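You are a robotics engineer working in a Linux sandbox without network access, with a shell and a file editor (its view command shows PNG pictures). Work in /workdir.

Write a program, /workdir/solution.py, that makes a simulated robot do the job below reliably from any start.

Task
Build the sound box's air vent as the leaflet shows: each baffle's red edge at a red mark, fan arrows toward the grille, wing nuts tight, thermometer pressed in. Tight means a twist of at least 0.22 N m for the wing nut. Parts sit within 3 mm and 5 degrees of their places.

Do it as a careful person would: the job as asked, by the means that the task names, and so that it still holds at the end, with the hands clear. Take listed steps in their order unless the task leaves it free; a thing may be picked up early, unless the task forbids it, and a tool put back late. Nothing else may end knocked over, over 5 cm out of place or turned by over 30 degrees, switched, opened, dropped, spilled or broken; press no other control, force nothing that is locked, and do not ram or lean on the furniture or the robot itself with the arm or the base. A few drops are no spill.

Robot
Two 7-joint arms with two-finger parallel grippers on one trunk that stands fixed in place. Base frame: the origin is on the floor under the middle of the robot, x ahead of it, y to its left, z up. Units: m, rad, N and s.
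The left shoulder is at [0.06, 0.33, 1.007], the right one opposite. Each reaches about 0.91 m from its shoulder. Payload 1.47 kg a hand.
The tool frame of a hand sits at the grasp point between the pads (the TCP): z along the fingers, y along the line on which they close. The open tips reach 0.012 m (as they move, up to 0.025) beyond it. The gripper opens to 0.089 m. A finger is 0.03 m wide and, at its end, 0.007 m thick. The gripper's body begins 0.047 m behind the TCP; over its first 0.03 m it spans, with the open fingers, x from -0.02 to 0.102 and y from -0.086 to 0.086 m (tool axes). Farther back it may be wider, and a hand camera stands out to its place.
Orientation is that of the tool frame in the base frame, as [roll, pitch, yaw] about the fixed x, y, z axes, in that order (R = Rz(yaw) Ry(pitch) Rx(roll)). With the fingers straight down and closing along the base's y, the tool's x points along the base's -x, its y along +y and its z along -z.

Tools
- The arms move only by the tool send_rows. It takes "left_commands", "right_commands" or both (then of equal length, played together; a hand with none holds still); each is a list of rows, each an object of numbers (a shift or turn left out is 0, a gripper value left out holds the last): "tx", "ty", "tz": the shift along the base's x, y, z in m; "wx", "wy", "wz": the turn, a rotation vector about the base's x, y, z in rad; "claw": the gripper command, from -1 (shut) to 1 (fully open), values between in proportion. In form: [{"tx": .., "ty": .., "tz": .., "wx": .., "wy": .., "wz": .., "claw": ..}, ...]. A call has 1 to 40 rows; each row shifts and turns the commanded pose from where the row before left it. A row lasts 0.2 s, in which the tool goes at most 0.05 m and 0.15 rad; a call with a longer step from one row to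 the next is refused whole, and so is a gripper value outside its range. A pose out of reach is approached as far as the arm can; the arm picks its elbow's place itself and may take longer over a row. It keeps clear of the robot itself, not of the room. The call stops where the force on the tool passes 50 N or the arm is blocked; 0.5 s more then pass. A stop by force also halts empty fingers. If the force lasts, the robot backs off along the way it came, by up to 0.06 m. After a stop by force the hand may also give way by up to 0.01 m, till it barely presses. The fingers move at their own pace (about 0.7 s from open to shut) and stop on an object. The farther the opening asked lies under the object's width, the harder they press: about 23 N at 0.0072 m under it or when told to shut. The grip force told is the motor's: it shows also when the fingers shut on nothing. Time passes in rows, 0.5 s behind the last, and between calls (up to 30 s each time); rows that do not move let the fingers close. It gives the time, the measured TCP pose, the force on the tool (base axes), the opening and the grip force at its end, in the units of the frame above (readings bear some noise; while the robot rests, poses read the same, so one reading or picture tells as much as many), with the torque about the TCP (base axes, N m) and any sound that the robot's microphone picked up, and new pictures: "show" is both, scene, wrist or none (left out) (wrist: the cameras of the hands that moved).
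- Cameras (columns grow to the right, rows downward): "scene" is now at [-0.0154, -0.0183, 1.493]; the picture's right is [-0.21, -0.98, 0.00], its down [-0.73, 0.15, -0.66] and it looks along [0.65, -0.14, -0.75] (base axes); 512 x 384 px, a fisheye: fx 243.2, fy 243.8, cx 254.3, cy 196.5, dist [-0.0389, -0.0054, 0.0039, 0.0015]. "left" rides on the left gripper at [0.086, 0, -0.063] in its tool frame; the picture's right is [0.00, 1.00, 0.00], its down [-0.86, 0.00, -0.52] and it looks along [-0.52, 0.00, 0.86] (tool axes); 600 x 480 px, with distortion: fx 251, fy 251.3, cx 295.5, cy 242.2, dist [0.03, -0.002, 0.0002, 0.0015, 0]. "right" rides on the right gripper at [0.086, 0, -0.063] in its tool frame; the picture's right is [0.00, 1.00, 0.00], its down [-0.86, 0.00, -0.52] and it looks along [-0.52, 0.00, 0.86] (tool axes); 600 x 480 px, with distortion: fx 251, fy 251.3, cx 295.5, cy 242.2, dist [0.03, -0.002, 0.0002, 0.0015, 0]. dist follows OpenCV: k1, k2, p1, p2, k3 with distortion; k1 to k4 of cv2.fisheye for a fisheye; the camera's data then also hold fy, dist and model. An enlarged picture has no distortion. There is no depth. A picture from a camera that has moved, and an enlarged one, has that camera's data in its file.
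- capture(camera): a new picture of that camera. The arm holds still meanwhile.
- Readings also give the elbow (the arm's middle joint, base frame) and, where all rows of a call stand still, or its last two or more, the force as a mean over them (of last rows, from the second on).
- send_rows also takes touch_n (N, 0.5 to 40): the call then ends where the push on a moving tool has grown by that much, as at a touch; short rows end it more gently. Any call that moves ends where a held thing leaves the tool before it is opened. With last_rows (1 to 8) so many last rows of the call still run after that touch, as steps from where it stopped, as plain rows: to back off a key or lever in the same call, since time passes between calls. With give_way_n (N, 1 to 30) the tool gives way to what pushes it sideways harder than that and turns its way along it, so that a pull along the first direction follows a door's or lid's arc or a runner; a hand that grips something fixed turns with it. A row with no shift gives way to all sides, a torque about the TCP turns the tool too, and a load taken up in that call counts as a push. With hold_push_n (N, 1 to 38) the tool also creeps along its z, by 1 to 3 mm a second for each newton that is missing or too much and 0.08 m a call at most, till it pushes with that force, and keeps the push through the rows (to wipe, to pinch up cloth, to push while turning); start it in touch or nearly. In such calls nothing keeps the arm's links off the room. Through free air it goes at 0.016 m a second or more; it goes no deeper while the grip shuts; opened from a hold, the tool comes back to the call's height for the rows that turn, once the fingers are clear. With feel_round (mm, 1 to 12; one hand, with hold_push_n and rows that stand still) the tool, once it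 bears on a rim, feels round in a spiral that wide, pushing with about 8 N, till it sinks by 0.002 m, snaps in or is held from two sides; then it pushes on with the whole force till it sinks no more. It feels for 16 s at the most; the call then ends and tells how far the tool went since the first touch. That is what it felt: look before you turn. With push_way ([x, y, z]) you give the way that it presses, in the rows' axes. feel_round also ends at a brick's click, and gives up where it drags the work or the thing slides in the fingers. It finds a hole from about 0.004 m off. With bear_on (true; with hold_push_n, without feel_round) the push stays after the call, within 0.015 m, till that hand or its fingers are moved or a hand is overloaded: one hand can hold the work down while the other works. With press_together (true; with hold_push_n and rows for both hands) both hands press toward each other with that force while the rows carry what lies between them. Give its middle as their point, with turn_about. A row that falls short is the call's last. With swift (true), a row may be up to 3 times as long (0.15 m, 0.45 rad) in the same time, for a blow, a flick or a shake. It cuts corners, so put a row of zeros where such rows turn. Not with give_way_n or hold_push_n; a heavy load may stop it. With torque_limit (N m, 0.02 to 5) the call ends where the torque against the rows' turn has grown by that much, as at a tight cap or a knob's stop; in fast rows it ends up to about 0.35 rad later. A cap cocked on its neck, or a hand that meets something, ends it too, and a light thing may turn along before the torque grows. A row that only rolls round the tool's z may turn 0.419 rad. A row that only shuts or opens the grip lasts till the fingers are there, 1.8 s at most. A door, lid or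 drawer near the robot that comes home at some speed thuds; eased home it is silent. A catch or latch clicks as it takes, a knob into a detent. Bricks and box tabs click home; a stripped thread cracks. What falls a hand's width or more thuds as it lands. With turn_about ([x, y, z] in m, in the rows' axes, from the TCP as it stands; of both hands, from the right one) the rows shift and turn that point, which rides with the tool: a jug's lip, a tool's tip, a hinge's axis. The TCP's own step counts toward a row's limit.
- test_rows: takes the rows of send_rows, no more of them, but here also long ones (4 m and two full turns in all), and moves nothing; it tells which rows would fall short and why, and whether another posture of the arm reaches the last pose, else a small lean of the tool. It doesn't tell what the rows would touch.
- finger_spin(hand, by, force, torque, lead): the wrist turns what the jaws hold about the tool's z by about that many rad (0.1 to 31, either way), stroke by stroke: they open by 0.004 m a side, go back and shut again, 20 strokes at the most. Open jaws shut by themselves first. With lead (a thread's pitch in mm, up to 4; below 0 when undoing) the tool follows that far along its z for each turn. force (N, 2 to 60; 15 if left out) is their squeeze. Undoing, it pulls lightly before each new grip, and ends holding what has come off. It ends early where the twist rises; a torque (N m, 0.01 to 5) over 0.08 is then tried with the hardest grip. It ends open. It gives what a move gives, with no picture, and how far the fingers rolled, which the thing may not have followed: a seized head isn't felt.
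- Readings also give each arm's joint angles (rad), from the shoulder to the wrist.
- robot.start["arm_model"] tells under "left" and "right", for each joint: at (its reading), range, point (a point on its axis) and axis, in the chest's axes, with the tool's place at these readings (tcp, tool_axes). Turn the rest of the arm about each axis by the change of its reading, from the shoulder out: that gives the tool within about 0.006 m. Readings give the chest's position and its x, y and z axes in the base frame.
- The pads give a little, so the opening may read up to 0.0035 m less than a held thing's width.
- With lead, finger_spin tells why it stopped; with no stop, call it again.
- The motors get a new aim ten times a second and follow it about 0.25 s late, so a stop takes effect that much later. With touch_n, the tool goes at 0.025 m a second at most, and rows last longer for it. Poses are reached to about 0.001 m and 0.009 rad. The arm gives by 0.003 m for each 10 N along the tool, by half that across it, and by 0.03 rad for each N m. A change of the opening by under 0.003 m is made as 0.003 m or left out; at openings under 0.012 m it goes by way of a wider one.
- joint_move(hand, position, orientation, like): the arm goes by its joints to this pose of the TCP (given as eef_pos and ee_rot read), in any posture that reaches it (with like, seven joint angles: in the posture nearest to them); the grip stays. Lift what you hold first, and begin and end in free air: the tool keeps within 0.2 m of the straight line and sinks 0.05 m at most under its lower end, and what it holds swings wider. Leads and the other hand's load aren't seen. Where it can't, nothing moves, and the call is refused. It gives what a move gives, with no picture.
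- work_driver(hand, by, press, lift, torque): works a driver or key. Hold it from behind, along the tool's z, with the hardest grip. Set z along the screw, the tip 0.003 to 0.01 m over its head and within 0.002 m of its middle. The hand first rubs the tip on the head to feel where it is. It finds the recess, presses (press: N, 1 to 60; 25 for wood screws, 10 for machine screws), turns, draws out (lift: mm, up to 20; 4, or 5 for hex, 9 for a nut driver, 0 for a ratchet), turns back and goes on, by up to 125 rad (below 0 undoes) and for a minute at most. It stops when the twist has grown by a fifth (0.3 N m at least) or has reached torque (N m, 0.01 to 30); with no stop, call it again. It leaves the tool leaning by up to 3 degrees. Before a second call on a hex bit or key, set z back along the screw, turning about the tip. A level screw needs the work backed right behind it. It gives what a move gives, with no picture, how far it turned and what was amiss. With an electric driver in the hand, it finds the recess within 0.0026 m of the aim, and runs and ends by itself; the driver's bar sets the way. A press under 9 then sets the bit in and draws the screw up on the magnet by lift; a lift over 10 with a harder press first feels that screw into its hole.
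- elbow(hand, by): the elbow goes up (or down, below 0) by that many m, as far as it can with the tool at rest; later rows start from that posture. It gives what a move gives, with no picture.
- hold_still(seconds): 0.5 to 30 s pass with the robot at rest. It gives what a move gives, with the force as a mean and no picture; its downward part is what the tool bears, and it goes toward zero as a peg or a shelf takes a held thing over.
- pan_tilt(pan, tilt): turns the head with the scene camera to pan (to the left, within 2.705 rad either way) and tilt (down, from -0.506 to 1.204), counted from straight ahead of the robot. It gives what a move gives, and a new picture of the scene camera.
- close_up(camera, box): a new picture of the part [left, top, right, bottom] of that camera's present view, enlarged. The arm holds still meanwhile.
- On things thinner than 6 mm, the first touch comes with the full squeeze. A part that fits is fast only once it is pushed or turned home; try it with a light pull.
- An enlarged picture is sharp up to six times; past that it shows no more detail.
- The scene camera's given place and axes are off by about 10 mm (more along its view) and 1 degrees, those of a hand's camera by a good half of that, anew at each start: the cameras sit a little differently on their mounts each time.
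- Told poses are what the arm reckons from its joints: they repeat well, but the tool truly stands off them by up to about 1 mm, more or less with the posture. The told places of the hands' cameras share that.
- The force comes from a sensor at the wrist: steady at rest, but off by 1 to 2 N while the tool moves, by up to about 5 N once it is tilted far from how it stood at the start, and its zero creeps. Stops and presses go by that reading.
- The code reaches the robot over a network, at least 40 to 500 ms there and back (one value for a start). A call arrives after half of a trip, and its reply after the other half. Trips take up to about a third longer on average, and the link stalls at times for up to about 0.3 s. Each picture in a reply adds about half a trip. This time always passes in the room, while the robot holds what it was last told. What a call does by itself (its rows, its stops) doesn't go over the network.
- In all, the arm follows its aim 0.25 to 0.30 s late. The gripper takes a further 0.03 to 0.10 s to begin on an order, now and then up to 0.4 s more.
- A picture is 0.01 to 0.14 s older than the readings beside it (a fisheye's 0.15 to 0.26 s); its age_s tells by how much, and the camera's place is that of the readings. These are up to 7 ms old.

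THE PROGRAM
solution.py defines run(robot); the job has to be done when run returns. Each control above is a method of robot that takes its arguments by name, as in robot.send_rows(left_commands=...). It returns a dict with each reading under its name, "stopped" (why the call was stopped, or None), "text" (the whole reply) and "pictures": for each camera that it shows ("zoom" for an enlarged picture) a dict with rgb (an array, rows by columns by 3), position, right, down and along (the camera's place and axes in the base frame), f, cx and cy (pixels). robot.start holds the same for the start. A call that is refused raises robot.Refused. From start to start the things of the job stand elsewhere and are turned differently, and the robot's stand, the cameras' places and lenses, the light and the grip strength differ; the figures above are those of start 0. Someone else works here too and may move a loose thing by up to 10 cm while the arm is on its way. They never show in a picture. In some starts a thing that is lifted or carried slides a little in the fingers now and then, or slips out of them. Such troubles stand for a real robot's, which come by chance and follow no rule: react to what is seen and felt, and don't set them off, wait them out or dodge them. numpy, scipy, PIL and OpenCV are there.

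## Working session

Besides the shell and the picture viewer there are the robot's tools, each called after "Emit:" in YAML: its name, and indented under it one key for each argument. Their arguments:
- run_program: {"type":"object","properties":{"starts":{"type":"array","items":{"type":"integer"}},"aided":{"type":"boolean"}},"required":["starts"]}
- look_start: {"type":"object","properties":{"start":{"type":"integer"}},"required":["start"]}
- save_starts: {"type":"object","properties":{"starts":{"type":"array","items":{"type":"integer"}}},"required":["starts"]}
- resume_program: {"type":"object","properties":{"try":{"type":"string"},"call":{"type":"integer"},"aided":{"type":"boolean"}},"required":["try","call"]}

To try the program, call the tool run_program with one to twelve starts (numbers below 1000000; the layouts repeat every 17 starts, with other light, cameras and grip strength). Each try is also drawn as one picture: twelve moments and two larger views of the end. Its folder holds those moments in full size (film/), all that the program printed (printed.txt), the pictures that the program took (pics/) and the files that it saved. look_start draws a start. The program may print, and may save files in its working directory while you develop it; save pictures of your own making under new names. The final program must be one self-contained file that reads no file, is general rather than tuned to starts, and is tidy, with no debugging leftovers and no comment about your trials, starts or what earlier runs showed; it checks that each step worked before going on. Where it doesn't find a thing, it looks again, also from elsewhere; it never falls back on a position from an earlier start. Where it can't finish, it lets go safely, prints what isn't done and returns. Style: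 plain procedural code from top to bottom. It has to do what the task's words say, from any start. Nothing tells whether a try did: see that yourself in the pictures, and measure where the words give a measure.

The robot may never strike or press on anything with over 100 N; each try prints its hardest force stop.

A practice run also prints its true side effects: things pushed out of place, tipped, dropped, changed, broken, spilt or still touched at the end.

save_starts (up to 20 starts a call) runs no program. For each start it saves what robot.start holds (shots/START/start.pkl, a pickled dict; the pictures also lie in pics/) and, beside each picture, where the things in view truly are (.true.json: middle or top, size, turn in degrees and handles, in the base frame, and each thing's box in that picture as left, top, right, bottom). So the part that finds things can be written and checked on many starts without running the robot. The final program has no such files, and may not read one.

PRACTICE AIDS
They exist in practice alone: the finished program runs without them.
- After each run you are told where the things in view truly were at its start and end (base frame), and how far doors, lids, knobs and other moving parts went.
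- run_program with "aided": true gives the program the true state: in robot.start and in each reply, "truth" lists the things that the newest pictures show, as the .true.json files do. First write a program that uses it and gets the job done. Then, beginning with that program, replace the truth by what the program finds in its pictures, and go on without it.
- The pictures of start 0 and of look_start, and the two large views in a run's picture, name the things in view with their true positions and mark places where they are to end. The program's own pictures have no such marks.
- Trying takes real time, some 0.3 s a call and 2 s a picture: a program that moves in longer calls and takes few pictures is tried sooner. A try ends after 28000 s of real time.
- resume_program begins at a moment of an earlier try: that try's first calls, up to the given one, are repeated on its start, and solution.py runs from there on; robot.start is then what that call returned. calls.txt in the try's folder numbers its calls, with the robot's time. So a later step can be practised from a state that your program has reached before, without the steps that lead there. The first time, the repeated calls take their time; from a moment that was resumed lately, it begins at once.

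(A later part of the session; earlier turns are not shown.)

```bash
cd /workdir; cat dev/p7_grasp.py dev/p8_handle.py
```

```text
# ---------------------------------------------------------------- choosing a grasp

APPROACH = 0.06
RETREAT = 0.04
LIFT = 0.03
MEETING = np.array([0.42, 0.0, 0.95])    # where one hand passes a thing to the other
RESTING_TILT = {"wing nut": 0.0, "thermometer": 72.7}
SHALLOW = 2.0    # the drawback of a grasp with the very tips of the fingers
LEDGES = {       # what can be pinched on a plate's face: its sides, height, distance from the middle, leeway and width
    "baffle": ([90.0], 4, 17, 25, 45), "filter": ([0.0], 5, 42.5, 18, 9),
    "grille": ([0.0, 90.0, -90.0], 1, 42, 18, 10), "fan": ([0.0], 7, 43, 0, 6)}


def symmetries(name):
    """The turns after which a thing is as before."""
    flips = turn("y", [0.0, 180.0])
    return {"baffle": flips, "grille": flips, "filter": turn("x", np.arange(0, 360, 90)),
            "fan": turn("x", np.arange(0, 360, 90))}.get(kind(name), flips[:1])


def grasps_of(name):
    """The ways to hold a thing: tool poses in its frame, the width held, the jaws' room around it, and a drawback."""
    sides = pointing_down(np.array([90.0, -90.0]))
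    if kind(name) in PLATES:
        thick, half = PLATES[kind(name)]
        places = ((-15, 0.0),) if kind(name) == "baffle" else ((0, 0.0), (-18, 0.4), (18, 0.4))
        by_edge = [(combine(shift(0, y * MM, (half - depth) * MM), turn("x", np.arange(-60, 61, 5)), sides, shift(z=-6 * MM)),
                    thick * MM, 16 * MM, aside + shallow) for y, aside in places for depth, shallow in ((13, 0.0), (2, 0.4))]
        rims, height, distance, leeway, width = LEDGES[kind(name)]
        ledges = shift(height * MM, np.unique([-leeway, 0, leeway]) * MM, distance * MM)
        by_face = combine(turn("x", rims), turn("z", [0.0, 180.0]), ledges, turn("y", 90.0), sides, shift(z=-fingertip(width * MM)))
        return by_edge + [(by_face, width * MM, 14 * MM, SHALLOW)]
    if name == "duct":
        return [(combine(shift(8 * MM, y * MM, 95 * MM), turn("z", 90.0), turn("x", np.arange(-20, 21, 10)), sides,
                         shift(z=-6 * MM)), 15 * MM, 20 * MM, 0.0) for y in (49.5, -49.5)]
    if name == "lid":
        tilts = np.arange(-30, 31, 5)
        low = shift(z=(11.5 + 15 * np.abs(np.sin(np.radians(tilts)))) * MM) @ turn("x", tilts)
        return [(combine(turn("z", 90.0), low, sides, shift(z=-25 * MM)), 18 * MM, 22 * MM, 0.0)]
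    if kind(name) == "wing nut":
        tilts = np.arange(0, 31, 10)
        corner = shift(0, (9.5 + 6 * np.tan(np.radians(tilts))) * MM, 4 * MM) @ turn("x", tilts)
        by_wing = combine(turn("z", [90.0, -90.0]), corner, shift(y=15 * MM), sides, shift(z=-fingertip(3 * MM)))
        by_tips = combine(shift(z=15 * MM), turn("z", [0.0, 180.0]), turn("x", [-112.0, -107.0]), shift(y=-7 * MM),
                          sides, shift(z=-2.5 * MM - fingertip(52 * MM)))
        return [(by_wing, 3 * MM, 17 * MM, 0.0), (shift(z=3 * MM) @ by_wing, 3 * MM, 17 * MM, 0.3),
                (by_tips, 38 * MM, 14 * MM, SHALLOW)]
    rolls = turn("z", np.arange(0, 360, 10))
    across = combine(rolls, turn("x", np.arange(0, 141, 10)), sides, shift(z=-16 * MM))
    faces = combine(rolls, turn("x", -90.0), turn("z", 90.0), sides, shift(z=-36 * MM))
    stem = combine(shift(z=-34 * MM), rolls, turn("x", np.arange(60, 131, 10)), sides, shift(z=-20 * MM))
    return [(across, 42 * MM, 12 * MM, 0.0), (faces, 12 * MM, 14 * MM, 0.5), (stem, 3.5 * MM, 14 * MM, 1.0)]


def waypoints(at, back, lift):
    return [at, at @ shift(z=-back), shift(z=lift) @ at]


def grasp_cost(hand, name, T, grasps, width, back, lift):
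    """How awkward each grasp is with the thing at T; endless where the hand does not reach or has no room."""
    at = T @ grasps
    stretch = np.max([stretch_needed(hand, poses) for poses in waypoints(at, back, lift)], 0)
    cost = (2.0 * (1 + at[:, 2, 2]) + 3.0 * (at[:, 2, 2] > -0.3) + 0.5 * np.maximum(-at[:, 2, 0], 0)
            + 12.0 * np.maximum(stretch - 0.58, 0) + np.where((stretch < STRETCH - 0.008) & (at[:, 2, 2] < 0.05), 0, np.inf))
    fine = np.isfinite(cost)
    if fine.any():
        points, radii = hand_balls(width)
        body = radii > 0.01
        radii = radii + 4 * MM * body
        gap = np.min([clearance(carry(poses, points), radii, [name]) for poses in waypoints(at[fine], back, lift)], 0)
        gap = np.minimum(gap, gap_to(name, T, carry(at[fine], points[body]), radii[body] - 4 * MM))
        cost[fine] += np.where(gap > 1.5 * MM, 60.0 * np.maximum(6 * MM - gap, 0), np.inf)
    return cost


def pick_cost(name, at):
    """What speaks against picking a thing up with tool poses: no view of it on the way in, or an earlier failure."""
    sight = np.linspace([0.086, 0, -0.063 - APPROACH], [0.02, 0, -0.01], 14)
    failures = sum(np.abs(carry(at - T, 0.05 * np.eye(3))).max((1, 2)) < 0.012 for T in FAILED)
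    return 0.7 * failures + np.where(clearance(carry(at, sight), 5 * MM, [name]) > 0, 0, np.inf)


def grasp_options(name, place, base, seats, lift, ways=None):
    """The ways to take a thing from a place to one of the seats on a base, the likeliest first."""
    options = []
    for hand, T, (grasps, width, room, drawback) in itertools.product(HANDS, place @ symmetries(name), ways or grasps_of(name)):
        first = (drawback + (apart(T, place) > MM) + pick_cost(name, T @ grasps)
                 + grasp_cost(hand, name, T, grasps, width + room, APPROACH, LIFT))
        fine = np.isfinite(first) & ((grasps[:, 2, 2] < -0.999) | (name not in NUTS or not base))
        grasps, first = grasps[fine], first[fine]
        for seat in seats if len(grasps) else ():
            cost = first + grasp_cost(hand, name, pose_of(base) @ seat, grasps, width + 10 * MM, RETREAT, lift)
            options += [{"cost": c, "name": name, "from": T, "hand": hand, "grasp": grasp, "width": width, "room": room,
                         "shallow": drawback == SHALLOW, "base": base, "seat": seat, "lift": lift}
                        for c, grasp in zip(cost, grasps) if np.isfinite(c)]
    return sorted(options, key=lambda plan: plan["cost"])


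def best_option(options):
    """The option for which the arm has the easiest postures at both ends, or None."""
    best = None
    for plan in options[:80]:
        if best and plan["cost"] + 0.3 > best["cost"]:
            break
        ends = [posture_for(plan["hand"], waypoints(T @ plan["grasp"], back, lift)) for T, back, lift in
                ((plan["from"], APPROACH, LIFT), (pose_of(plan["base"]) @ plan["seat"], RETREAT, plan["lift"]))]
        if all(ends) and (not best or plan["cost"] + ends[0][1] + ends[1][1] < best["cost"]):
            best = dict(plan, cost=plan["cost"] + ends[0][1] + ends[1][1])
    return best


def resting_places(name):
    """Spot by spot, the poses in which a thing can be gripped anew: in its rack, in the air, on the table or on the lid."""
    for rack in ("rack 1", "rack 2"):
        if kind(name) in PLATES and rack in PLACE:
            if np.all(np.abs((inverse(PLACE[rack]) @ PLACE[name])[:3, 3] - [0, 0, 0.051]) < [0.1, 0.01, 0.003]):
                yield [PLACE[name] @ turn("z", 180.0)]
    if kind(name) in PLATES:
        yield combine(shift(*MEETING), turn("z", [90.0, -90.0]), turn("y", [45.0, -45.0]), turn("x", np.arange(0, 360, 90)))
        yield combine(shift(*MEETING), turn("z", [0.0, 180.0]), turn("x", np.arange(0, 360, 45)))
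    if kind(name) in ("baffle", "grille"):
        return
    stance = shift(z=TABLE - shape(name)["hull"][:, 2].min())
    if name == "thermometer":
        stance = shift(z=TABLE + 21.7 * MM) @ turn("x", 81.0) @ turn("z", np.arange(0, 360, 30))
    spots = np.array(list(itertools.product(np.arange(0.3, 0.7, 0.02), np.arange(-0.72, 0.61, 0.04), [0.0])))
    room = np.minimum(clearance(spots[:, None] + (TABLE + 0.01) * UP, 0.06, [name, "table"]), inside_table(spots) - 0.06)
    worth = room - 0.15 * np.linalg.norm(spots - [0.42, 0, 0], axis=1)
    for spot in best_by_place(shift(*spots[room > -0.02].T), worth[room > -0.02], 0.12, 1)[:25 if kind(name) in PLATES else 4]:
        yield combine(spot, turn("z", np.arange(0, 360, 30)), stance)
    rocking = shift(z=3 * MM) @ turn("x", [25.0, -25.0]) if PLACE[name][2, 2] < 0.5 else np.eye(4)
    for x, y in itertools.product((-0.14, 0.14), (0.025, -0.025)) if name in NUTS else ():
        yield combine(PLACE["duct"], shift(x, y, 0.114), turn("z", np.arange(0, 360, 30)), rocking)


def pose_of(base):
    return PLACE[base] if base else np.eye(4)


def settled(name, T):
    """The pose that a thing takes once it is let go: a nut rocks upright, the thermometer's tip sinks to the table."""
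    if kind(name) not in RESTING_TILT:
        return T
    angle = np.radians(RESTING_TILT[kind(name)]) - np.arccos(min(T[2, 2], 1.0))
    return nudge(T, np.r_[0, 0, 0, angle * unit(np.cross(UP, T[:3, 2]))])


def can_meet(plan, onward):
    """Whether two hands, each coming from its own side, have room to hold a thing together."""
    balls = []
    for one, T in ((plan, plan["seat"] @ plan["grasp"]), (onward, onward["from"] @ onward["grasp"])):
        if T[1, 2] * SIDE[one["hand"]] > -0.2 or plan["hand"] == onward["hand"]:
            return False
        points, radii = hand_balls(one["width"] + one["room"])
        balls += [carry(T, points), radii]
    return (np.linalg.norm(balls[0][:, None] - balls[2], axis=2) - balls[1][:, None] - balls[3]).min() > 8 * MM


def routes_by(name, rests, seats, lift):
    """A few plans that take a thing to one of the resting poses, from which it can be taken to a seat."""
    options, plans = grasp_options(name, PLACE[name], None, rests, LIFT), []
    in_air = np.allclose(rests[0][:3, 3], MEETING)
    if in_air:
        options = [option for option in options if (option["seat"] @ option["grasp"])[1, 2] * SIDE[option["hand"]] < -0.5]
    while options and len(plans) < 4:
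        rest_pose = options[0]["seat"]
        plan = best_option([option for option in options if np.array_equal(option["seat"], rest_pose)])
        options = [option for option in options if not np.array_equal(option["seat"], rest_pose)]
        further = grasp_options(name, settled(name, rest_pose), "duct", seats, lift) if plan else []
        onward = best_option([option for option in further if not in_air or can_meet(plan, option)])
        if onward:
            plans.append(dict(plan, cost=plan["cost"] + onward["cost"], taker=onward if in_air else None))
    return plans


def choose_route(names, seats, lift):
    """A plan for one of the things: straight to a seat in the duct or, where that is awkward, to a resting place."""
    plans = list(filter(None, [best_option(grasp_options(name, PLACE[name], "duct", seats, lift)) for name in names]))
    for name in names if all(plan["cost"] > 4 for plan in plans) else ():
        for rests in resting_places(name):
            found = routes_by(name, rests, seats, lift)
            plans += found
            if found and (len(plans) > 3 or kind(name) in PLATES):
                break
    return min(plans, key=lambda plan: plan["cost"], default=None)


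# ---------------------------------------------------------------- picking up and putting down

def go_near(hand, poses, higher=0.0):
    """Takes the hand through free air to the first of some poses, in a posture that suits the others too."""
    found = posture_for(hand, poses, joints(hand))
    if not found:
        raise Trouble("the %s hand does not reach" % hand)
    travel(hand, drawn_back(hand, found[0], higher))


def holds(hand, width):
    return -4.5 * MM < opening(hand) - width < 2.5 * MM and opening(hand) > 1.5 * MM


def close_on(plan):
    """Goes the last stretch to a grasp and shuts the fingers."""
    name, hand, at = plan["name"], plan["hand"], plan["from"] @ plan["grasp"]
    if glide(hand, at @ shift(z=-0.045), touch_n=6):
        glide(hand, at @ shift(z=5 * MM * plan["shallow"]), 0.004, touch_n=4)
    if (inverse(tool(hand)) @ at)[2, 3] > 3.5 * MM:
        glide(hand, at @ shift(z=-APPROACH))
        raise Trouble("the fingers met something on their way to the %s" % kind(name))
    send(hand, [{"claw": -1.0}, STILL])
    if not holds(hand, plan["width"]):
        jaws(hand, plan["width"] + plan["room"])
        glide(hand, at @ shift(z=-APPROACH))
        raise Trouble("the fingers did not close on the %s" % kind(name))
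    off = (inverse(tool(hand)) @ at)[:3, 3]
    HELD[hand], NOW["plan"] = (name, shift(off[0], 0, off[2]) @ inverse(plan["grasp"])), plan


def take_hold(plan):
    """Looks at a thing from close by and grips it. Tells whether it stood as the plan has it."""
    name, hand, grasp = plan["name"], plan["hand"], plan["grasp"]
    PLACE[name], NOW["plan"] = plan["from"], plan
    at, before, lifted = waypoints(PLACE[name] @ grasp, APPROACH, LIFT)
    park(OTHER[hand])
    draw_clear(hand)
    jaws(hand, plan["width"] + plan["room"])
    go_near(hand, [before, at, lifted])
    if not follow(name, close_view(hand, around(name, 0.015))):
        raise Trouble("the %s is not where it was" % kind(name))
    if apart(at, PLACE[name] @ grasp) > 0.012:
        return False
    if not plan["base"] and not plan.get("taker"):
        plan["seat"] = nudge(plan["seat"], between(plan["from"], PLACE[name]) * [1, 1, 0, 0, 0, 1])
    plan["from"] = PLACE[name]
    close_on(plan)
    return True


def check_hold(plan):
    if not holds(plan["hand"], plan["width"]):
        raise Trouble("the %s slipped out of the fingers" % kind(plan["name"]))


def let_go(plan):
    hand = plan["hand"]
    HELD.pop(hand)
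    jaws(hand, plan["width"] + 10 * MM)
    glide(hand, AIM[hand] @ shift(z=-RETREAT), 0.01)


def hand_pose(plan, height=0.0):
    """The tool's pose with which the held thing is at a height above its seat."""
    return shift(z=height) @ pose_of(plan["base"]) @ plan["seat"] @ inverse(HELD[plan["hand"]][1])


def bring(plan):
    """Lifts the held thing and takes it above its seat, with height to spare in case it has slid in the fingers."""
    hand = plan["hand"]
    free = glide(hand, shift(z=LIFT) @ AIM[hand], 0.005, touch_n=12)
    check_hold(plan)
    if not free:
        raise Trouble("the %s does not come free" % kind(plan["name"]))
    at, behind_it, above = waypoints(hand_pose(plan), RETREAT, plan["lift"])
    go_near(hand, [above, at, behind_it], 0.025)
    check_hold(plan)


def sight_duct(plan):
    """Checks where the duct stands under the held thing. If it has been moved, finds it and goes there."""
    for _ in range(3):
        if plan["name"] == "lid":
            there = anchor(close_view("scene", around("duct", 0.03)), "duct")
        else:
            there = follow("duct", close_view(plan["hand"], square(hand_pose(plan)[:3, 3], 0.3)))
        if there:
            return
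        survey()
        bring(plan)
    raise Trouble("the duct is not where it was")


def sight_load(plan):
    """Measures how the held thing sits in the fingers, unless they hide it."""
    name, hand = plan["name"], plan["hand"]
    if name in NUTS:
        return
    views = [close_view(hand, around(name, 0.025))]
    for camera in (OTHER[hand], "scene") if plan["base"] else ():
        view = close_view(camera, np.r_[around(name, 0.03), around("duct", 0.0)])
        if anchor(view, "duct"):
            views.append(view)
    sag = 5.0 if plan["shallow"] else 0.6
    T, merit = match(name, PLACE[name], views, play((3, 0.4, 3), (sag, 3, 0.6), tool(hand)))
    if merit < 0.75:
        slid, more = match(name, shift(z=-6 * MM) @ T, views, play((8, 0.4, 10), (sag, 8, 0.6), tool(hand)), 12)
        T = slid if more > 1.1 * merit else T
    HELD[hand] = name, inverse(tool(hand)) @ T


def lower(plan):
    """Lowers the held thing till it bears. Gives the height above its seat at which it does."""
    hand = plan["hand"]
    if glide(hand, hand_pose(plan, plan["lift"] - 2 * MM), 0.004, touch_n=5):
        glide(hand, hand_pose(plan, -3 * MM), 0.003, touch_n=5)
    check_hold(plan)
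    return tool(hand)[2, 3] - hand_pose(plan)[2, 3]


def put_down(plan):
    for _ in range(4):
        if plan["base"]:
            sight_duct(plan)
        sight_load(plan)
        if lower(plan) < (3 if plan["base"] else 14) * MM:
            return let_go(plan)
        glide(plan["hand"], hand_pose(plan, plan["lift"] + 0.01), 0.01)
    raise Trouble("the %s does not go down into its place" % kind(plan["name"]))


def hand_over(plan):
    """Has the other hand take the held thing. Gives the plan by which that hand holds it."""
    taker = plan["taker"]
    glide(plan["hand"], hand_pose(plan))
    sight_load(plan)
    taker["from"] = PLACE[plan["name"]] @ inverse(plan["seat"]) @ taker["from"]
    at, before, lifted = waypoints(taker["from"] @ taker["grasp"], APPROACH, LIFT)
    jaws(taker["hand"], taker["width"] + taker["room"])
    go_near(taker["hand"], [before, at, lifted])
    close_on(taker)
    let_go(plan)
    park(plan["hand"])
    return taker


def empty_hands():
    """Puts what a hand still holds back where it came from or, failing that, straight down."""
    for hand, (name, _) in list(HELD.items()):
        plan = dict(NOW["plan"], base=None, seat=NOW["plan"]["from"], lift=LIFT)
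        if holds(hand, plan["width"]) and not plan.get("fast"):
            try:
                if apart(tool(hand), hand_pose(plan)) > 0.01:
                    bring(plan)
                    sight_load(plan)
                    lower(plan)
            except Trouble as trouble:
                print("Trouble:", trouble)
            if holds(hand, plan["width"]):
                glide(hand, shift(z=TABLE - AIM[hand][2, 3]) @ AIM[hand], 0.005, touch_n=4)
        if not holds(hand, plan["width"]):
            DOUBT[name] = PLACE.pop(name)[:3, 3]
        let_go(plan)


def reach_for(name, point, leans, step=np.zeros(3)):
    """Takes shut fingers above a point of a thing, with room for a step. Gives the hand and its pose there, or None."""
    tips = combine(shift(*point), turn("z", np.arange(0, 360, 30)), turn("x", leans), pointing_down(np.arange(0, 360, 90)),
                   shift(z=-fingertip(0.0)))
    options = []
    for hand in HANDS:
        costs = np.mean([grasp_cost(hand, name, shift(*part) @ PLACE[name], inverse(PLACE[name]) @ tips, 0.0, 0.0, LIFT)
                         for part in np.linspace(0 * step, step, 6)], 0)
        options += [(cost, hand, tip) for cost, tip in zip(costs, tips) if np.isfinite(cost)]
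    for _, hand, at in sorted(options, key=lambda option: option[0]):
        poses = [shift(z=LIFT) @ at, at, shift(*step) @ at]
        found = posture_for(hand, poses)
        if found and found[1] < 1.5 + 5 * np.linalg.norm(step):
            park(OTHER[hand])
            jaws(hand, 0.0)
            go_near(hand, poses)
            return hand, at
    return None, None


def drag_out(name):
    """Draws a fallen thing, with the fingertips on top of it, to where there is more room to take it."""
    middle, hull = middle_of(name), carry(PLACE[name], shape(name)["hull"])
    hull[:, 2] = np.maximum(hull[:, 2], hull[:, 2].min() + 4.5 * MM)
    steps = carry(turn("z", np.arange(0, 360, 10)), np.outer([0.03, 0.06, 0.09, 0.13, 0.17], [1, 0, 0])).reshape(-1, 3)
    gaps = np.array([clearance(hull + share * steps[:, None], 0.0, [name, "table"]) for share in np.linspace(0, 1, 9)])
    room = np.minimum(clearance((middle + steps)[:, None] + 0.1 * UP, 0.07, [name, "table"]), gaps[-1])
    worth = np.minimum(room, 0.025) - 0.1 * np.linalg.norm(steps, axis=1) - np.maximum(middle[0] + steps[:, 0] - 0.68, 0)
    fine = (gaps.min(0) > min(gaps[0, 0], 0) - 2 * MM) & (inside_table(middle + steps) > shape(name)["radius"] + 0.01)
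    for step in steps[fine][np.argsort(-worth[fine])][:20]:
        hand, at = reach_for(name, middle + 8 * MM * UP, [0, 15, 30, 45], step)
        if hand:
            DOUBT[name] = middle + step
            if not glide(hand, shift(z=-0.014) @ at, 0.003, touch_n=3):
                send(hand, [STILL] * 3 + rows_for(np.r_[step, 0, 0, 0], 0.005), hold_push_n=4, push_way=[0, 0, -1])
            glide(hand, shift(z=LIFT) @ AIM[hand])
            PLACE[name] = shift(*step) @ PLACE[name]
            return look_for(name)
    raise Trouble("no hand can bring the %s to its place" % kind(name))


def fetch(names, seats, lift):
    """Brings one of the things above a seat in the duct, a fallen one first. Gives the plan by which it is held."""
    loose = [name for name in names if name not in BUILT]
    for _ in range(6):
        fallen = [name for name in loose if len(loose) > 1 and abs(PLACE[name][2, 2]) < 0.98]
        plan = choose_route(fallen, seats, lift) or choose_route([name for name in loose if name not in fallen], seats, lift)
        if not plan:
            drag_out((fallen or loose)[0])
        elif take_hold(plan):
            bring(plan)
            if plan.get("taker"):
                plan = hand_over(plan)
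                bring(plan)
            if plan["base"]:
                return plan
            put_down(plan)
            PLACE[plan["name"]] = settled(plan["name"], plan["seat"])
            if plan["shallow"]:
                look_for(plan["name"])
    raise Trouble("the %s could not be taken the right way" % kind(names[0]))
```

```bash
cd /workdir; cat dev/p9_job.py dev/p6_find.py
```

```text
# ---------------------------------------------------------------- the job

def is_at(name, seat, within, lever=0.0):
    return name in PLACE and min(apart(T, PLACE["duct"] @ seat, lever) for T in PLACE[name] @ symmetries(name)) < within


def confirm(name, hand, seat):
    """Checks that a part that was let go sits in its seat, and counts it as built in."""
    PLACE[name] = PLACE["duct"] @ seat
    if not follow(name, close_view(hand, around(name, 0.015)), 1.5) or not is_at(name, seat, 4.5 * MM, 0.01):
        raise Trouble("the %s does not sit in its place" % kind(name))
    BUILT[name] = seat


def stud_stretch(poses):
    """How far an upright hand has to stretch for the farther stud, with the duct at each of the poses."""
    return np.max([np.min([stretch_needed(hand, poses @ shift(x * MM, 0, 0.187) @ pointing_down(0.0)) for hand in HANDS], 0)
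                   for x in STUDS], 0)


def draw_duct_near():
    """Slides the duct a little toward the robot, if a stud is too far off for turning a nut on it."""
    if "lid" in BUILT or stud_stretch(PLACE["duct"]) < 0.624:
        return
    steps = np.array(list(itertools.product(np.arange(-0.14, 0.001, 0.005), np.arange(-0.06, 0.061, 0.01), [0], [0], [0],
                                            np.radians(np.arange(-16, 17, 2)))))
    steps = steps[stud_stretch(nudge(PLACE["duct"], steps)) < 0.615]
    steps = steps[np.argsort(np.linalg.norm(steps * [1, 1, 1, 0, 0, 0.2], axis=1))]
    hull, skip = shape("duct")["hull"], ["duct", "table"] + list(BUILT)
    for step in steps[:400]:
        gap = clearance(carry(nudge(PLACE["duct"], np.linspace(0 * step, step, 6)), hull), 0.0, skip)
        plan = gap.min() >= min(gap[0] - MM, 8 * MM) and best_option(
            grasp_options("duct", PLACE["duct"], None, [nudge(PLACE["duct"], step)], 0.0))
        if plan and take_hold(plan):
            plan["fast"] = True
            glide(plan["hand"], hand_pose(plan), 0.003)
            let_go(plan)
            if not follow("duct", close_view("scene", around("duct", 0.02))) or stud_stretch(PLACE["duct"]) > 0.624:
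                raise Trouble("the duct did not come along")
            return
    raise Trouble("there is no room to draw the duct within reach")


def put_in(names, seats, lift):
    for name, seat in itertools.product(names, seats):
        if is_at(name, seat, 3 * MM, 0.01):
            BUILT[name] = seat
            return
    plan = fetch(names, seats, lift)
    put_down(plan)
    confirm(plan["name"], plan["hand"], plan["seat"])


def put_in_plate(names, x, yaws):
    put_in(names, shift(x * MM, 0, (9 + PLATES[kind(names[0])][1]) * MM) @ turn("z", yaws), 0.105)


def put_on_lid():
    put_in(["lid"], shift(z=[0.105]), 0.03)
    SHAPES["duct"] = shape("closed duct")
    for name in BUILT:
        del PLACE[name]


def wrist_angle(hand):
    return joints(hand)[6] * joint_signs(hand)[6]


def roll(hand, angle, sink=0.0, **options):
    """Turns the upright hand clockwise, as seen from above."""
    return send(hand, rows_for(np.array([0, 0, -sink, 0, 0, -angle]), sweep=0.4) + [STILL], **options)


def sight_stud(plan):
    """Where a stud's top is, by two pictures half a turn of the wrist apart."""
    sight_duct(plan)
    hand, stud, views = plan["hand"], PLACE["duct"] @ plan["seat"], []
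    glide(hand, hand_pose(plan, plan["lift"]))
    first = wrist_angle(hand)
    for angle in (np.pi / 2, -np.pi / 2):
        roll(hand, angle - wrist_angle(hand))
        views.append(close_view(hand, around("stud", 0.01, stud)))
    roll(hand, first - wrist_angle(hand))
    return fit("stud", stud, views, play((1.5, 1.5, 1.0), 0))[0]


def caught(hand):
    """Whether the held nut stays on its stud under a light pull."""
    height = tool(hand)[2, 3]
    if not send(hand, [{"tz": 0.5 * MM}] * 8 + [STILL], touch_n=2):
        send(hand, [{"tz": 1.2 * MM}, STILL, STILL])
    return tool(hand)[2, 3] < height + 0.25 * MM


def find_thread(plan):
    """Sets the held nut on its stud, in wider and wider rings round where that was seen."""
    hand, stud = plan["hand"], sight_stud(plan)
    at = shift(*(stud - AIM[hand] @ HELD[hand][1])[:3, 3]) @ AIM[hand]
    for radius, count in ((0.0, 1), (1.1, 4), (2.2, 8), (3.6, 12)):
        for angle in spread(0, 2 * np.pi, 2 * np.pi / count):
            spot = at @ shift(radius * MM * np.cos(angle), radius * MM * np.sin(angle))
            if glide(hand, shift(z=4 * MM) @ spot, 0.003, touch_n=4) and glide(hand, shift(z=-6 * MM) @ spot, 0.001, touch_n=3):
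                raise Trouble("the wing nut went past its stud")
            check_hold(plan)
            at[2, 3] = tool(hand)[2, 3]
            if caught(hand):
                return
    raise Trouble("the wing nut does not find its stud")


def pull_tight(hand):
    """Turns on slowly. Tells whether the twist has grown well past what counts as tight."""
    for _ in range(16):
        send(hand, [{"wz": -0.03}] * 2 + [STILL] * 2)
        if NOW[hand + "_wrist_torque"][2] > 0.35:
            return True
    return False


def run_down(plan):
    """Turns a nut down its stud by half turns of the wrist till it is tight."""
    hand, seated = plan["hand"], TABLE + 0.114 + plan["grasp"][2, 3]
    plan["fast"] = True
    send(hand, [{"tz": -1.5 * MM}])
    height = tool(hand)[2, 3]
    for _ in range(24):
        if wrist_angle(hand) > 1.0:
            height = np.clip(height - 0.35 * MM, seated + 1.5 * MM, seated + 7 * MM)
            jaws(hand, 0.048)
            roll(hand, -np.pi, tool(hand)[2, 3] - height)
            jaws(hand, 0.0)
            check_hold(plan)
        if not roll(hand, np.pi / 2 - wrist_angle(hand), 0.4 * MM, torque_limit=0.12) and pull_tight(hand):
            return
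    raise Trouble("the wing nut does not get tight")


def nut_seat(name, x, z):
    """A place on a stud, with the heading that a nut has now."""
    return shift(x * MM, 0, z * MM) @ turn("z", heading(PLACE[name][:, 0]) - heading(PLACE["duct"][:, 0]))


def screw_on_nut(x):
    top = shift(x * MM, 0, 0.12)
    name = next((name for name in NUTS if is_at(name, top, 8 * MM)), None)
    if not name:
        plan = fetch(NUTS, top @ turn("z", np.arange(0, 360, 30)), 0.03)
        find_thread(plan)
        let_go(plan)
        name = plan["name"]
        PLACE[name] = PLACE["duct"] @ nut_seat(name, x, 119.5)
    both_wings = [(shift(z=36.5 * MM) @ pointing_down(np.array([0.0, 180.0])), 3 * MM, 17 * MM, 0.0)]
    plan = best_option(grasp_options(name, PLACE[name], None, [PLACE[name]], 0.0, both_wings))
    if not plan or not take_hold(plan):
        raise Trouble("the wing nut on the stud could not be gripped")
    run_down(plan)
    let_go(plan)
    confirm(name, plan["hand"], nut_seat(name, x, 114))


def press_in_thermometer():
    seat = shift(THERMOMETER_HOLE * MM, 0, 0.126)
    if not is_at("thermometer", seat, 8 * MM):
        put_down(fetch(["thermometer"], shift(z=7 * MM) @ seat @ turn("z", np.arange(0, 360, 30)), 0.065))
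    PLACE["thermometer"] = PLACE["duct"] @ seat
    hand, at = reach_for("thermometer", PLACE["thermometer"][:3, 3] + 6 * MM * UP, [0, 5, 10, 15])
    if not hand:
        raise Trouble("no hand reaches the thermometer's dial")
    glide(hand, shift(z=-3 * MM) @ at, 0.002, touch_n=3)
    pressed = abs(tool(hand)[2, 3] - at[2, 3] - 3 * MM) < 5.5 * MM
    if pressed:
        send(hand, [STILL] * 30, hold_push_n=30, push_way=[0, 0, -1])
        pressed = ("snap" in str(NOW.get("heard")) or force(hand)[2] > 25) and tool(hand)[2, 3] < at[2, 3] + 2.5 * MM
    glide(hand, shift(z=LIFT) @ at)
    jaws(hand, 0.089)
    if not pressed:
        raise Trouble("the thermometer did not go home")
    confirm("thermometer", hand, seat)


STEPS = ([("the %s is not in its slot" % name, put_in_plate, ([name], x, [0.0] if name == "fan" else [0.0, 180.0]))
          for name, x in SLOTS.items()]
         + [("a baffle is not in its slot", put_in_plate, (BAFFLES, x, [90.0 - 90.0 * wall])) for x, wall in RED_MARKS]
         + [("the lid is not on", put_on_lid, ())]
         + [("a wing nut is not tight", screw_on_nut, (x,)) for x in STUDS]
         + [("the thermometer is not pressed in", press_in_thermometer, ())])


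def start_afresh(attempt):
    """Frees the hands and looks at everything anew."""
    empty_hands()
    plan = NOW.pop("plan", None)
    if plan and plan["name"] in PLACE:
        FAILED.append(plan["from"] @ plan["grasp"])
        DOUBT.setdefault(plan["name"], middle_of(plan["name"]))
    if not NOW.get("calibrated"):
        calibrate(attempt)
    survey()


def persist(step, arguments, tries=6):
    """Does a step, and after trouble tries it again. Tells whether it is done."""
    for attempt in range(tries):
        try:
            if attempt or not PLACE:
                start_afresh(attempt)
            for name in PARTS:
                if name not in BUILT and (name in DOUBT or name not in PLACE):
                    look_for(name)
            draw_duct_near()
            step(*arguments)
            return True
        except (Trouble, NOW["robot"].Refused) as trouble:
            print("Trouble:", trouble)
    return False


def stand_back():
    for step, arguments in [(empty_hands, ())] * 2 + [(park, (hand,)) for hand in HANDS]:
        try:
            step(*arguments)
        except (Trouble, NOW["robot"].Refused) as trouble:
            print("Trouble:", trouble)


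def run(robot):
    NOW.update(robot.start, robot=robot)
    LENS.update(robot.start["pictures"])
    MOUNT["scene"] = np.eye(4)
    for hand in HANDS:
        AIM[hand], MOUNT[hand] = tool(hand), inverse(tool(hand)) @ told_pose(LENS[hand])
    left = list(STEPS)
    while left and persist(*left[0][1:]):
        left.pop(0)
    stand_back()
    print("Not done: " + "; ".join(text for text, _, _ in left) if left else "The air vent is built.")
# ---------------------------------------------------------------- knowing where the things are

BAFFLES = ["baffle %d" % k for k in (1, 2, 3, 4)]
NUTS = ["wing nut 1", "wing nut 2"]
THINGS = ["duct", "leaflet", "lid", "nut holder", "rack 1", "rack 2", *BAFFLES, "filter", "grille", "fan", "thermometer"]
PARTS = ["lid", *BAFFLES, "filter", "grille", "fan", "thermometer", *NUTS]


def note(name, T):
    """Keeps a thing's pose; the parts that are built in go with the duct."""
    PLACE[name] = T
    if name in BUILT:
        BUILT[name] = inverse(PLACE["duct"]) @ T
    if name == "duct":
        PLACE.update({part: T @ local for part, local in BUILT.items() if part in PLACE})


def sample(layer, view, T, half, pitch):
    """A picture's values on a square grid in the x-y plane of a pose, and the grid's x and y."""
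    x, y = np.meshgrid(*[spread(-half, half, pitch) * MM] * 2)
    return layer[pixel_of(view, carry(T, np.stack([x, y, 0 * x], 2)))].astype(float), x, y


def fan_vote(T, view):
    """Above 0 if the fan's arrows point along the pose's x: by their barbs, and by the label that they point to."""
    labels, arrows = (combine(turns, shift(z=z * MM)) for turns, z in ((turn("y", [90.0, -90.0]), 12.6), (symmetries("fan"), 46.1)))
    vote = 0.0
    for spot in np.r_[labels, arrows]:
        facing = unit(carry(inverse(T @ spot), eye(view)[None, :3, 3]))[0, 2]
        if facing > 0.3 and in_sight("fan", T, view, carry(spot, square(np.zeros(3), 0.01))).all():
            orange, x, y = sample(colour_map(view, "orange") > 50, view, T @ spot, 12, 0.5)
            if abs(spot[0, 2]) > 0.5:
                vote += facing * spot[0, 2] * np.sign(orange.mean() - 0.2)
            elif 0.03 < orange.mean() < 0.3:
                barbs = orange * (y - np.average(y, weights=orange)) ** 2
                vote += facing * np.clip((np.average(x, weights=barbs) - np.average(x, weights=orange)) / MM, -1, 1)
    return vote


def bars_vote(T, view):
    """Above 0 if the grille's bars run along the pose's y."""
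    if abs(unit(carry(inverse(T), eye(view)[None, :3, 3]))[0, 0]) < 0.4:
        return 0.0
    light = sample(view["rgb"][..., 1], view, T @ turn("y", 90.0), 30, 1.0)[0]
    return np.log((np.abs(np.diff(light.mean(0))).mean() + 0.5) / (np.abs(np.diff(light.mean(1))).mean() + 0.5))


def right_way_round(name, T, views):
    """Tells apart those poses of the fan and of the grille that have the same outline."""
    if name == "fan" and sum(fan_vote(T, view) for view in views) < 0:
        return T @ turn("z", 180.0)
    if name == "grille" and len(views) > 1 and sum(bars_vote(T, view) for view in views) < -0.3:
        return T @ turn("x", 90.0)
    return T


def follow(name, view, mm=5.0):
    """Looks for a thing near its known pose. Gives the merit with which it is there, or 0."""
    T, merit = match(name, PLACE[name], [view], play((mm, mm, 0.5), (0.4, 0.4, min(0.4 / shape(name)["radius"], 7))), 7)
    if merit < (0.62 if name in ("duct", "lid") else 0.4):
        return 0.0
    note(name, right_way_round(name, T, [view]))
    return merit


def take_stock(names, view):
    """Finds things in the head's picture. The second round profits from knowing the others."""
    for least in (0.1, 0.4):
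        for name in names:
            known = follow(name, view) if name in PLACE else 0.0
            if known < 0.65:
                last = PLACE.pop(name, None)
                T, merit = search(name, [view], stances_of(name))[0]
                if max(known, merit) > least:
                    note(name, last if known > merit - 0.05 else right_way_round(name, T, [view]))
                elif last is not None:
                    DOUBT.setdefault(name, last[:3, 3])


def views_of(spot, half):
    """Pictures of a spot from three sides, by the nearer hand."""
    hand, views = "left" if spot[1] > 0 else "right", []
    park(OTHER[hand])
    for lean, toward in ((36, -80), (0, 0), (36, 80)):
        aim_camera(hand, spot, 0.26, 0.0, lean, toward)
        if opening(hand) < 0.085:
            jaws(hand, 0.089)
        views.append(close_view(hand, square(spot, half)))
    return views


def look_for(name):
    """Finds a part with the hands' cameras: first where it is likely to be, then all over the table."""
    likely = [middle_of(name)] if name in PLACE else []
    likely += [DOUBT[name] if name in DOUBT else middle_of("nut holder" if "nut holder" in PLACE else "duct")]
    grid = np.array(list(itertools.product((0.42, 0.6, 0.78), np.arange(-0.62, 0.5, 0.18), [0])))
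    spots, tried, most = likely + sorted(grid, key=lambda spot: np.linalg.norm(spot - likely[-1])), [], 0.0
    PLACE.pop(name, None)
    while spots and len(tried) < 20 and most < 0.62 - 0.01 * len(tried):
        spot = np.r_[spots.pop(0)[:2], TABLE + 0.05]
        if all(np.linalg.norm(spot - other) > 0.05 for other in tried):
            tried.append(spot)
            views = views_of(spot, 0.1 + shape(name)["radius"])
            found = search(name, views, stances_of(name))
            if found[0][1] < 0.7:
                found += search(name, views, fallen_stances(name), 12.0, 15)
            T, merit = max(found, key=lambda item: item[1])
            if merit > most:
                best, most = right_way_round(name, T, views), merit
            if merit > 0.2:
                spots.insert(0, T[:3, 3])
    if most < 0.42:
        raise Trouble("the %s is nowhere to be seen" % kind(name))
    DOUBT.pop(name, None)
    note(name, best)


def survey():
    """Finds, with the head, the things that stand loose; the wing nuts are too small for that."""
    for hand in HANDS:
        park(hand)
    known = list(BUILT) + [name for name, _ in HELD.values()]
    take_stock([name for name in THINGS if name not in known], head_view())
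    if "duct" not in PLACE:
        raise Trouble("the duct is not in sight")


def find_duct(view):
    """The duct's pose as the head's camera shows it before it is calibrated."""
    found = search("duct", [view], shift(z=TABLE + np.array([0.0, -0.015, 0.015])), tries=6)
    found = [match("duct", T, [view], play((7, 7, 30), 2.0, eye(view)), 4) for T, _ in found]
    T, merit = max(found, key=lambda item: item[1])
    if merit < 0.55:
        raise Trouble("the duct is not in sight")
    return T


def calibrate(attempt):
    """Measures on the duct how the three cameras sit on their mounts."""
    for hand in HANDS:
        park(hand)
    PLACE.clear()
    view = head_view()
    find_table(view)
    seen = find_duct(view)
    spot = on_level(view, project(view, carry(seen, 0.105 * UP[None])), TABLE + 0.105)[0]
    note("duct", shift(*spot[:2], TABLE) @ turn("z", heading(seen[:, 0])))
    take_stock(["leaflet"], dict(view, carrier=PLACE["duct"] @ inverse(seen) @ view["carrier"]))
    for hand in HANDS[::-1]:
        target, views = middle_of("duct") + [0, 0.09 * SIDE[hand], 0.045], []
        for side, lean in ((130, 12), (40, 24), (-50, 0), (-140, 36)):
            aim_camera(hand, target, 0.27 + 0.01 * attempt, side * SIDE[hand] + 15 * attempt, lean)
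            views.append(close_view(hand, square(target, 0.13)))
        park(hand)
        poses = [match("duct", PLACE["duct"], [one], play((20, 20, 10), (0.8, 0.8, 1.5)), 40)[0] for one in views]
        if not fit_mount(hand, views, poses):
            raise Trouble("the %s camera's pictures of the duct do not agree" % hand)
    MOUNT["scene"] = inverse(view["carrier"]) @ PLACE["duct"] @ inverse(seen) @ eye(view)
    find_table(view)
    NOW["calibrated"] = True
```

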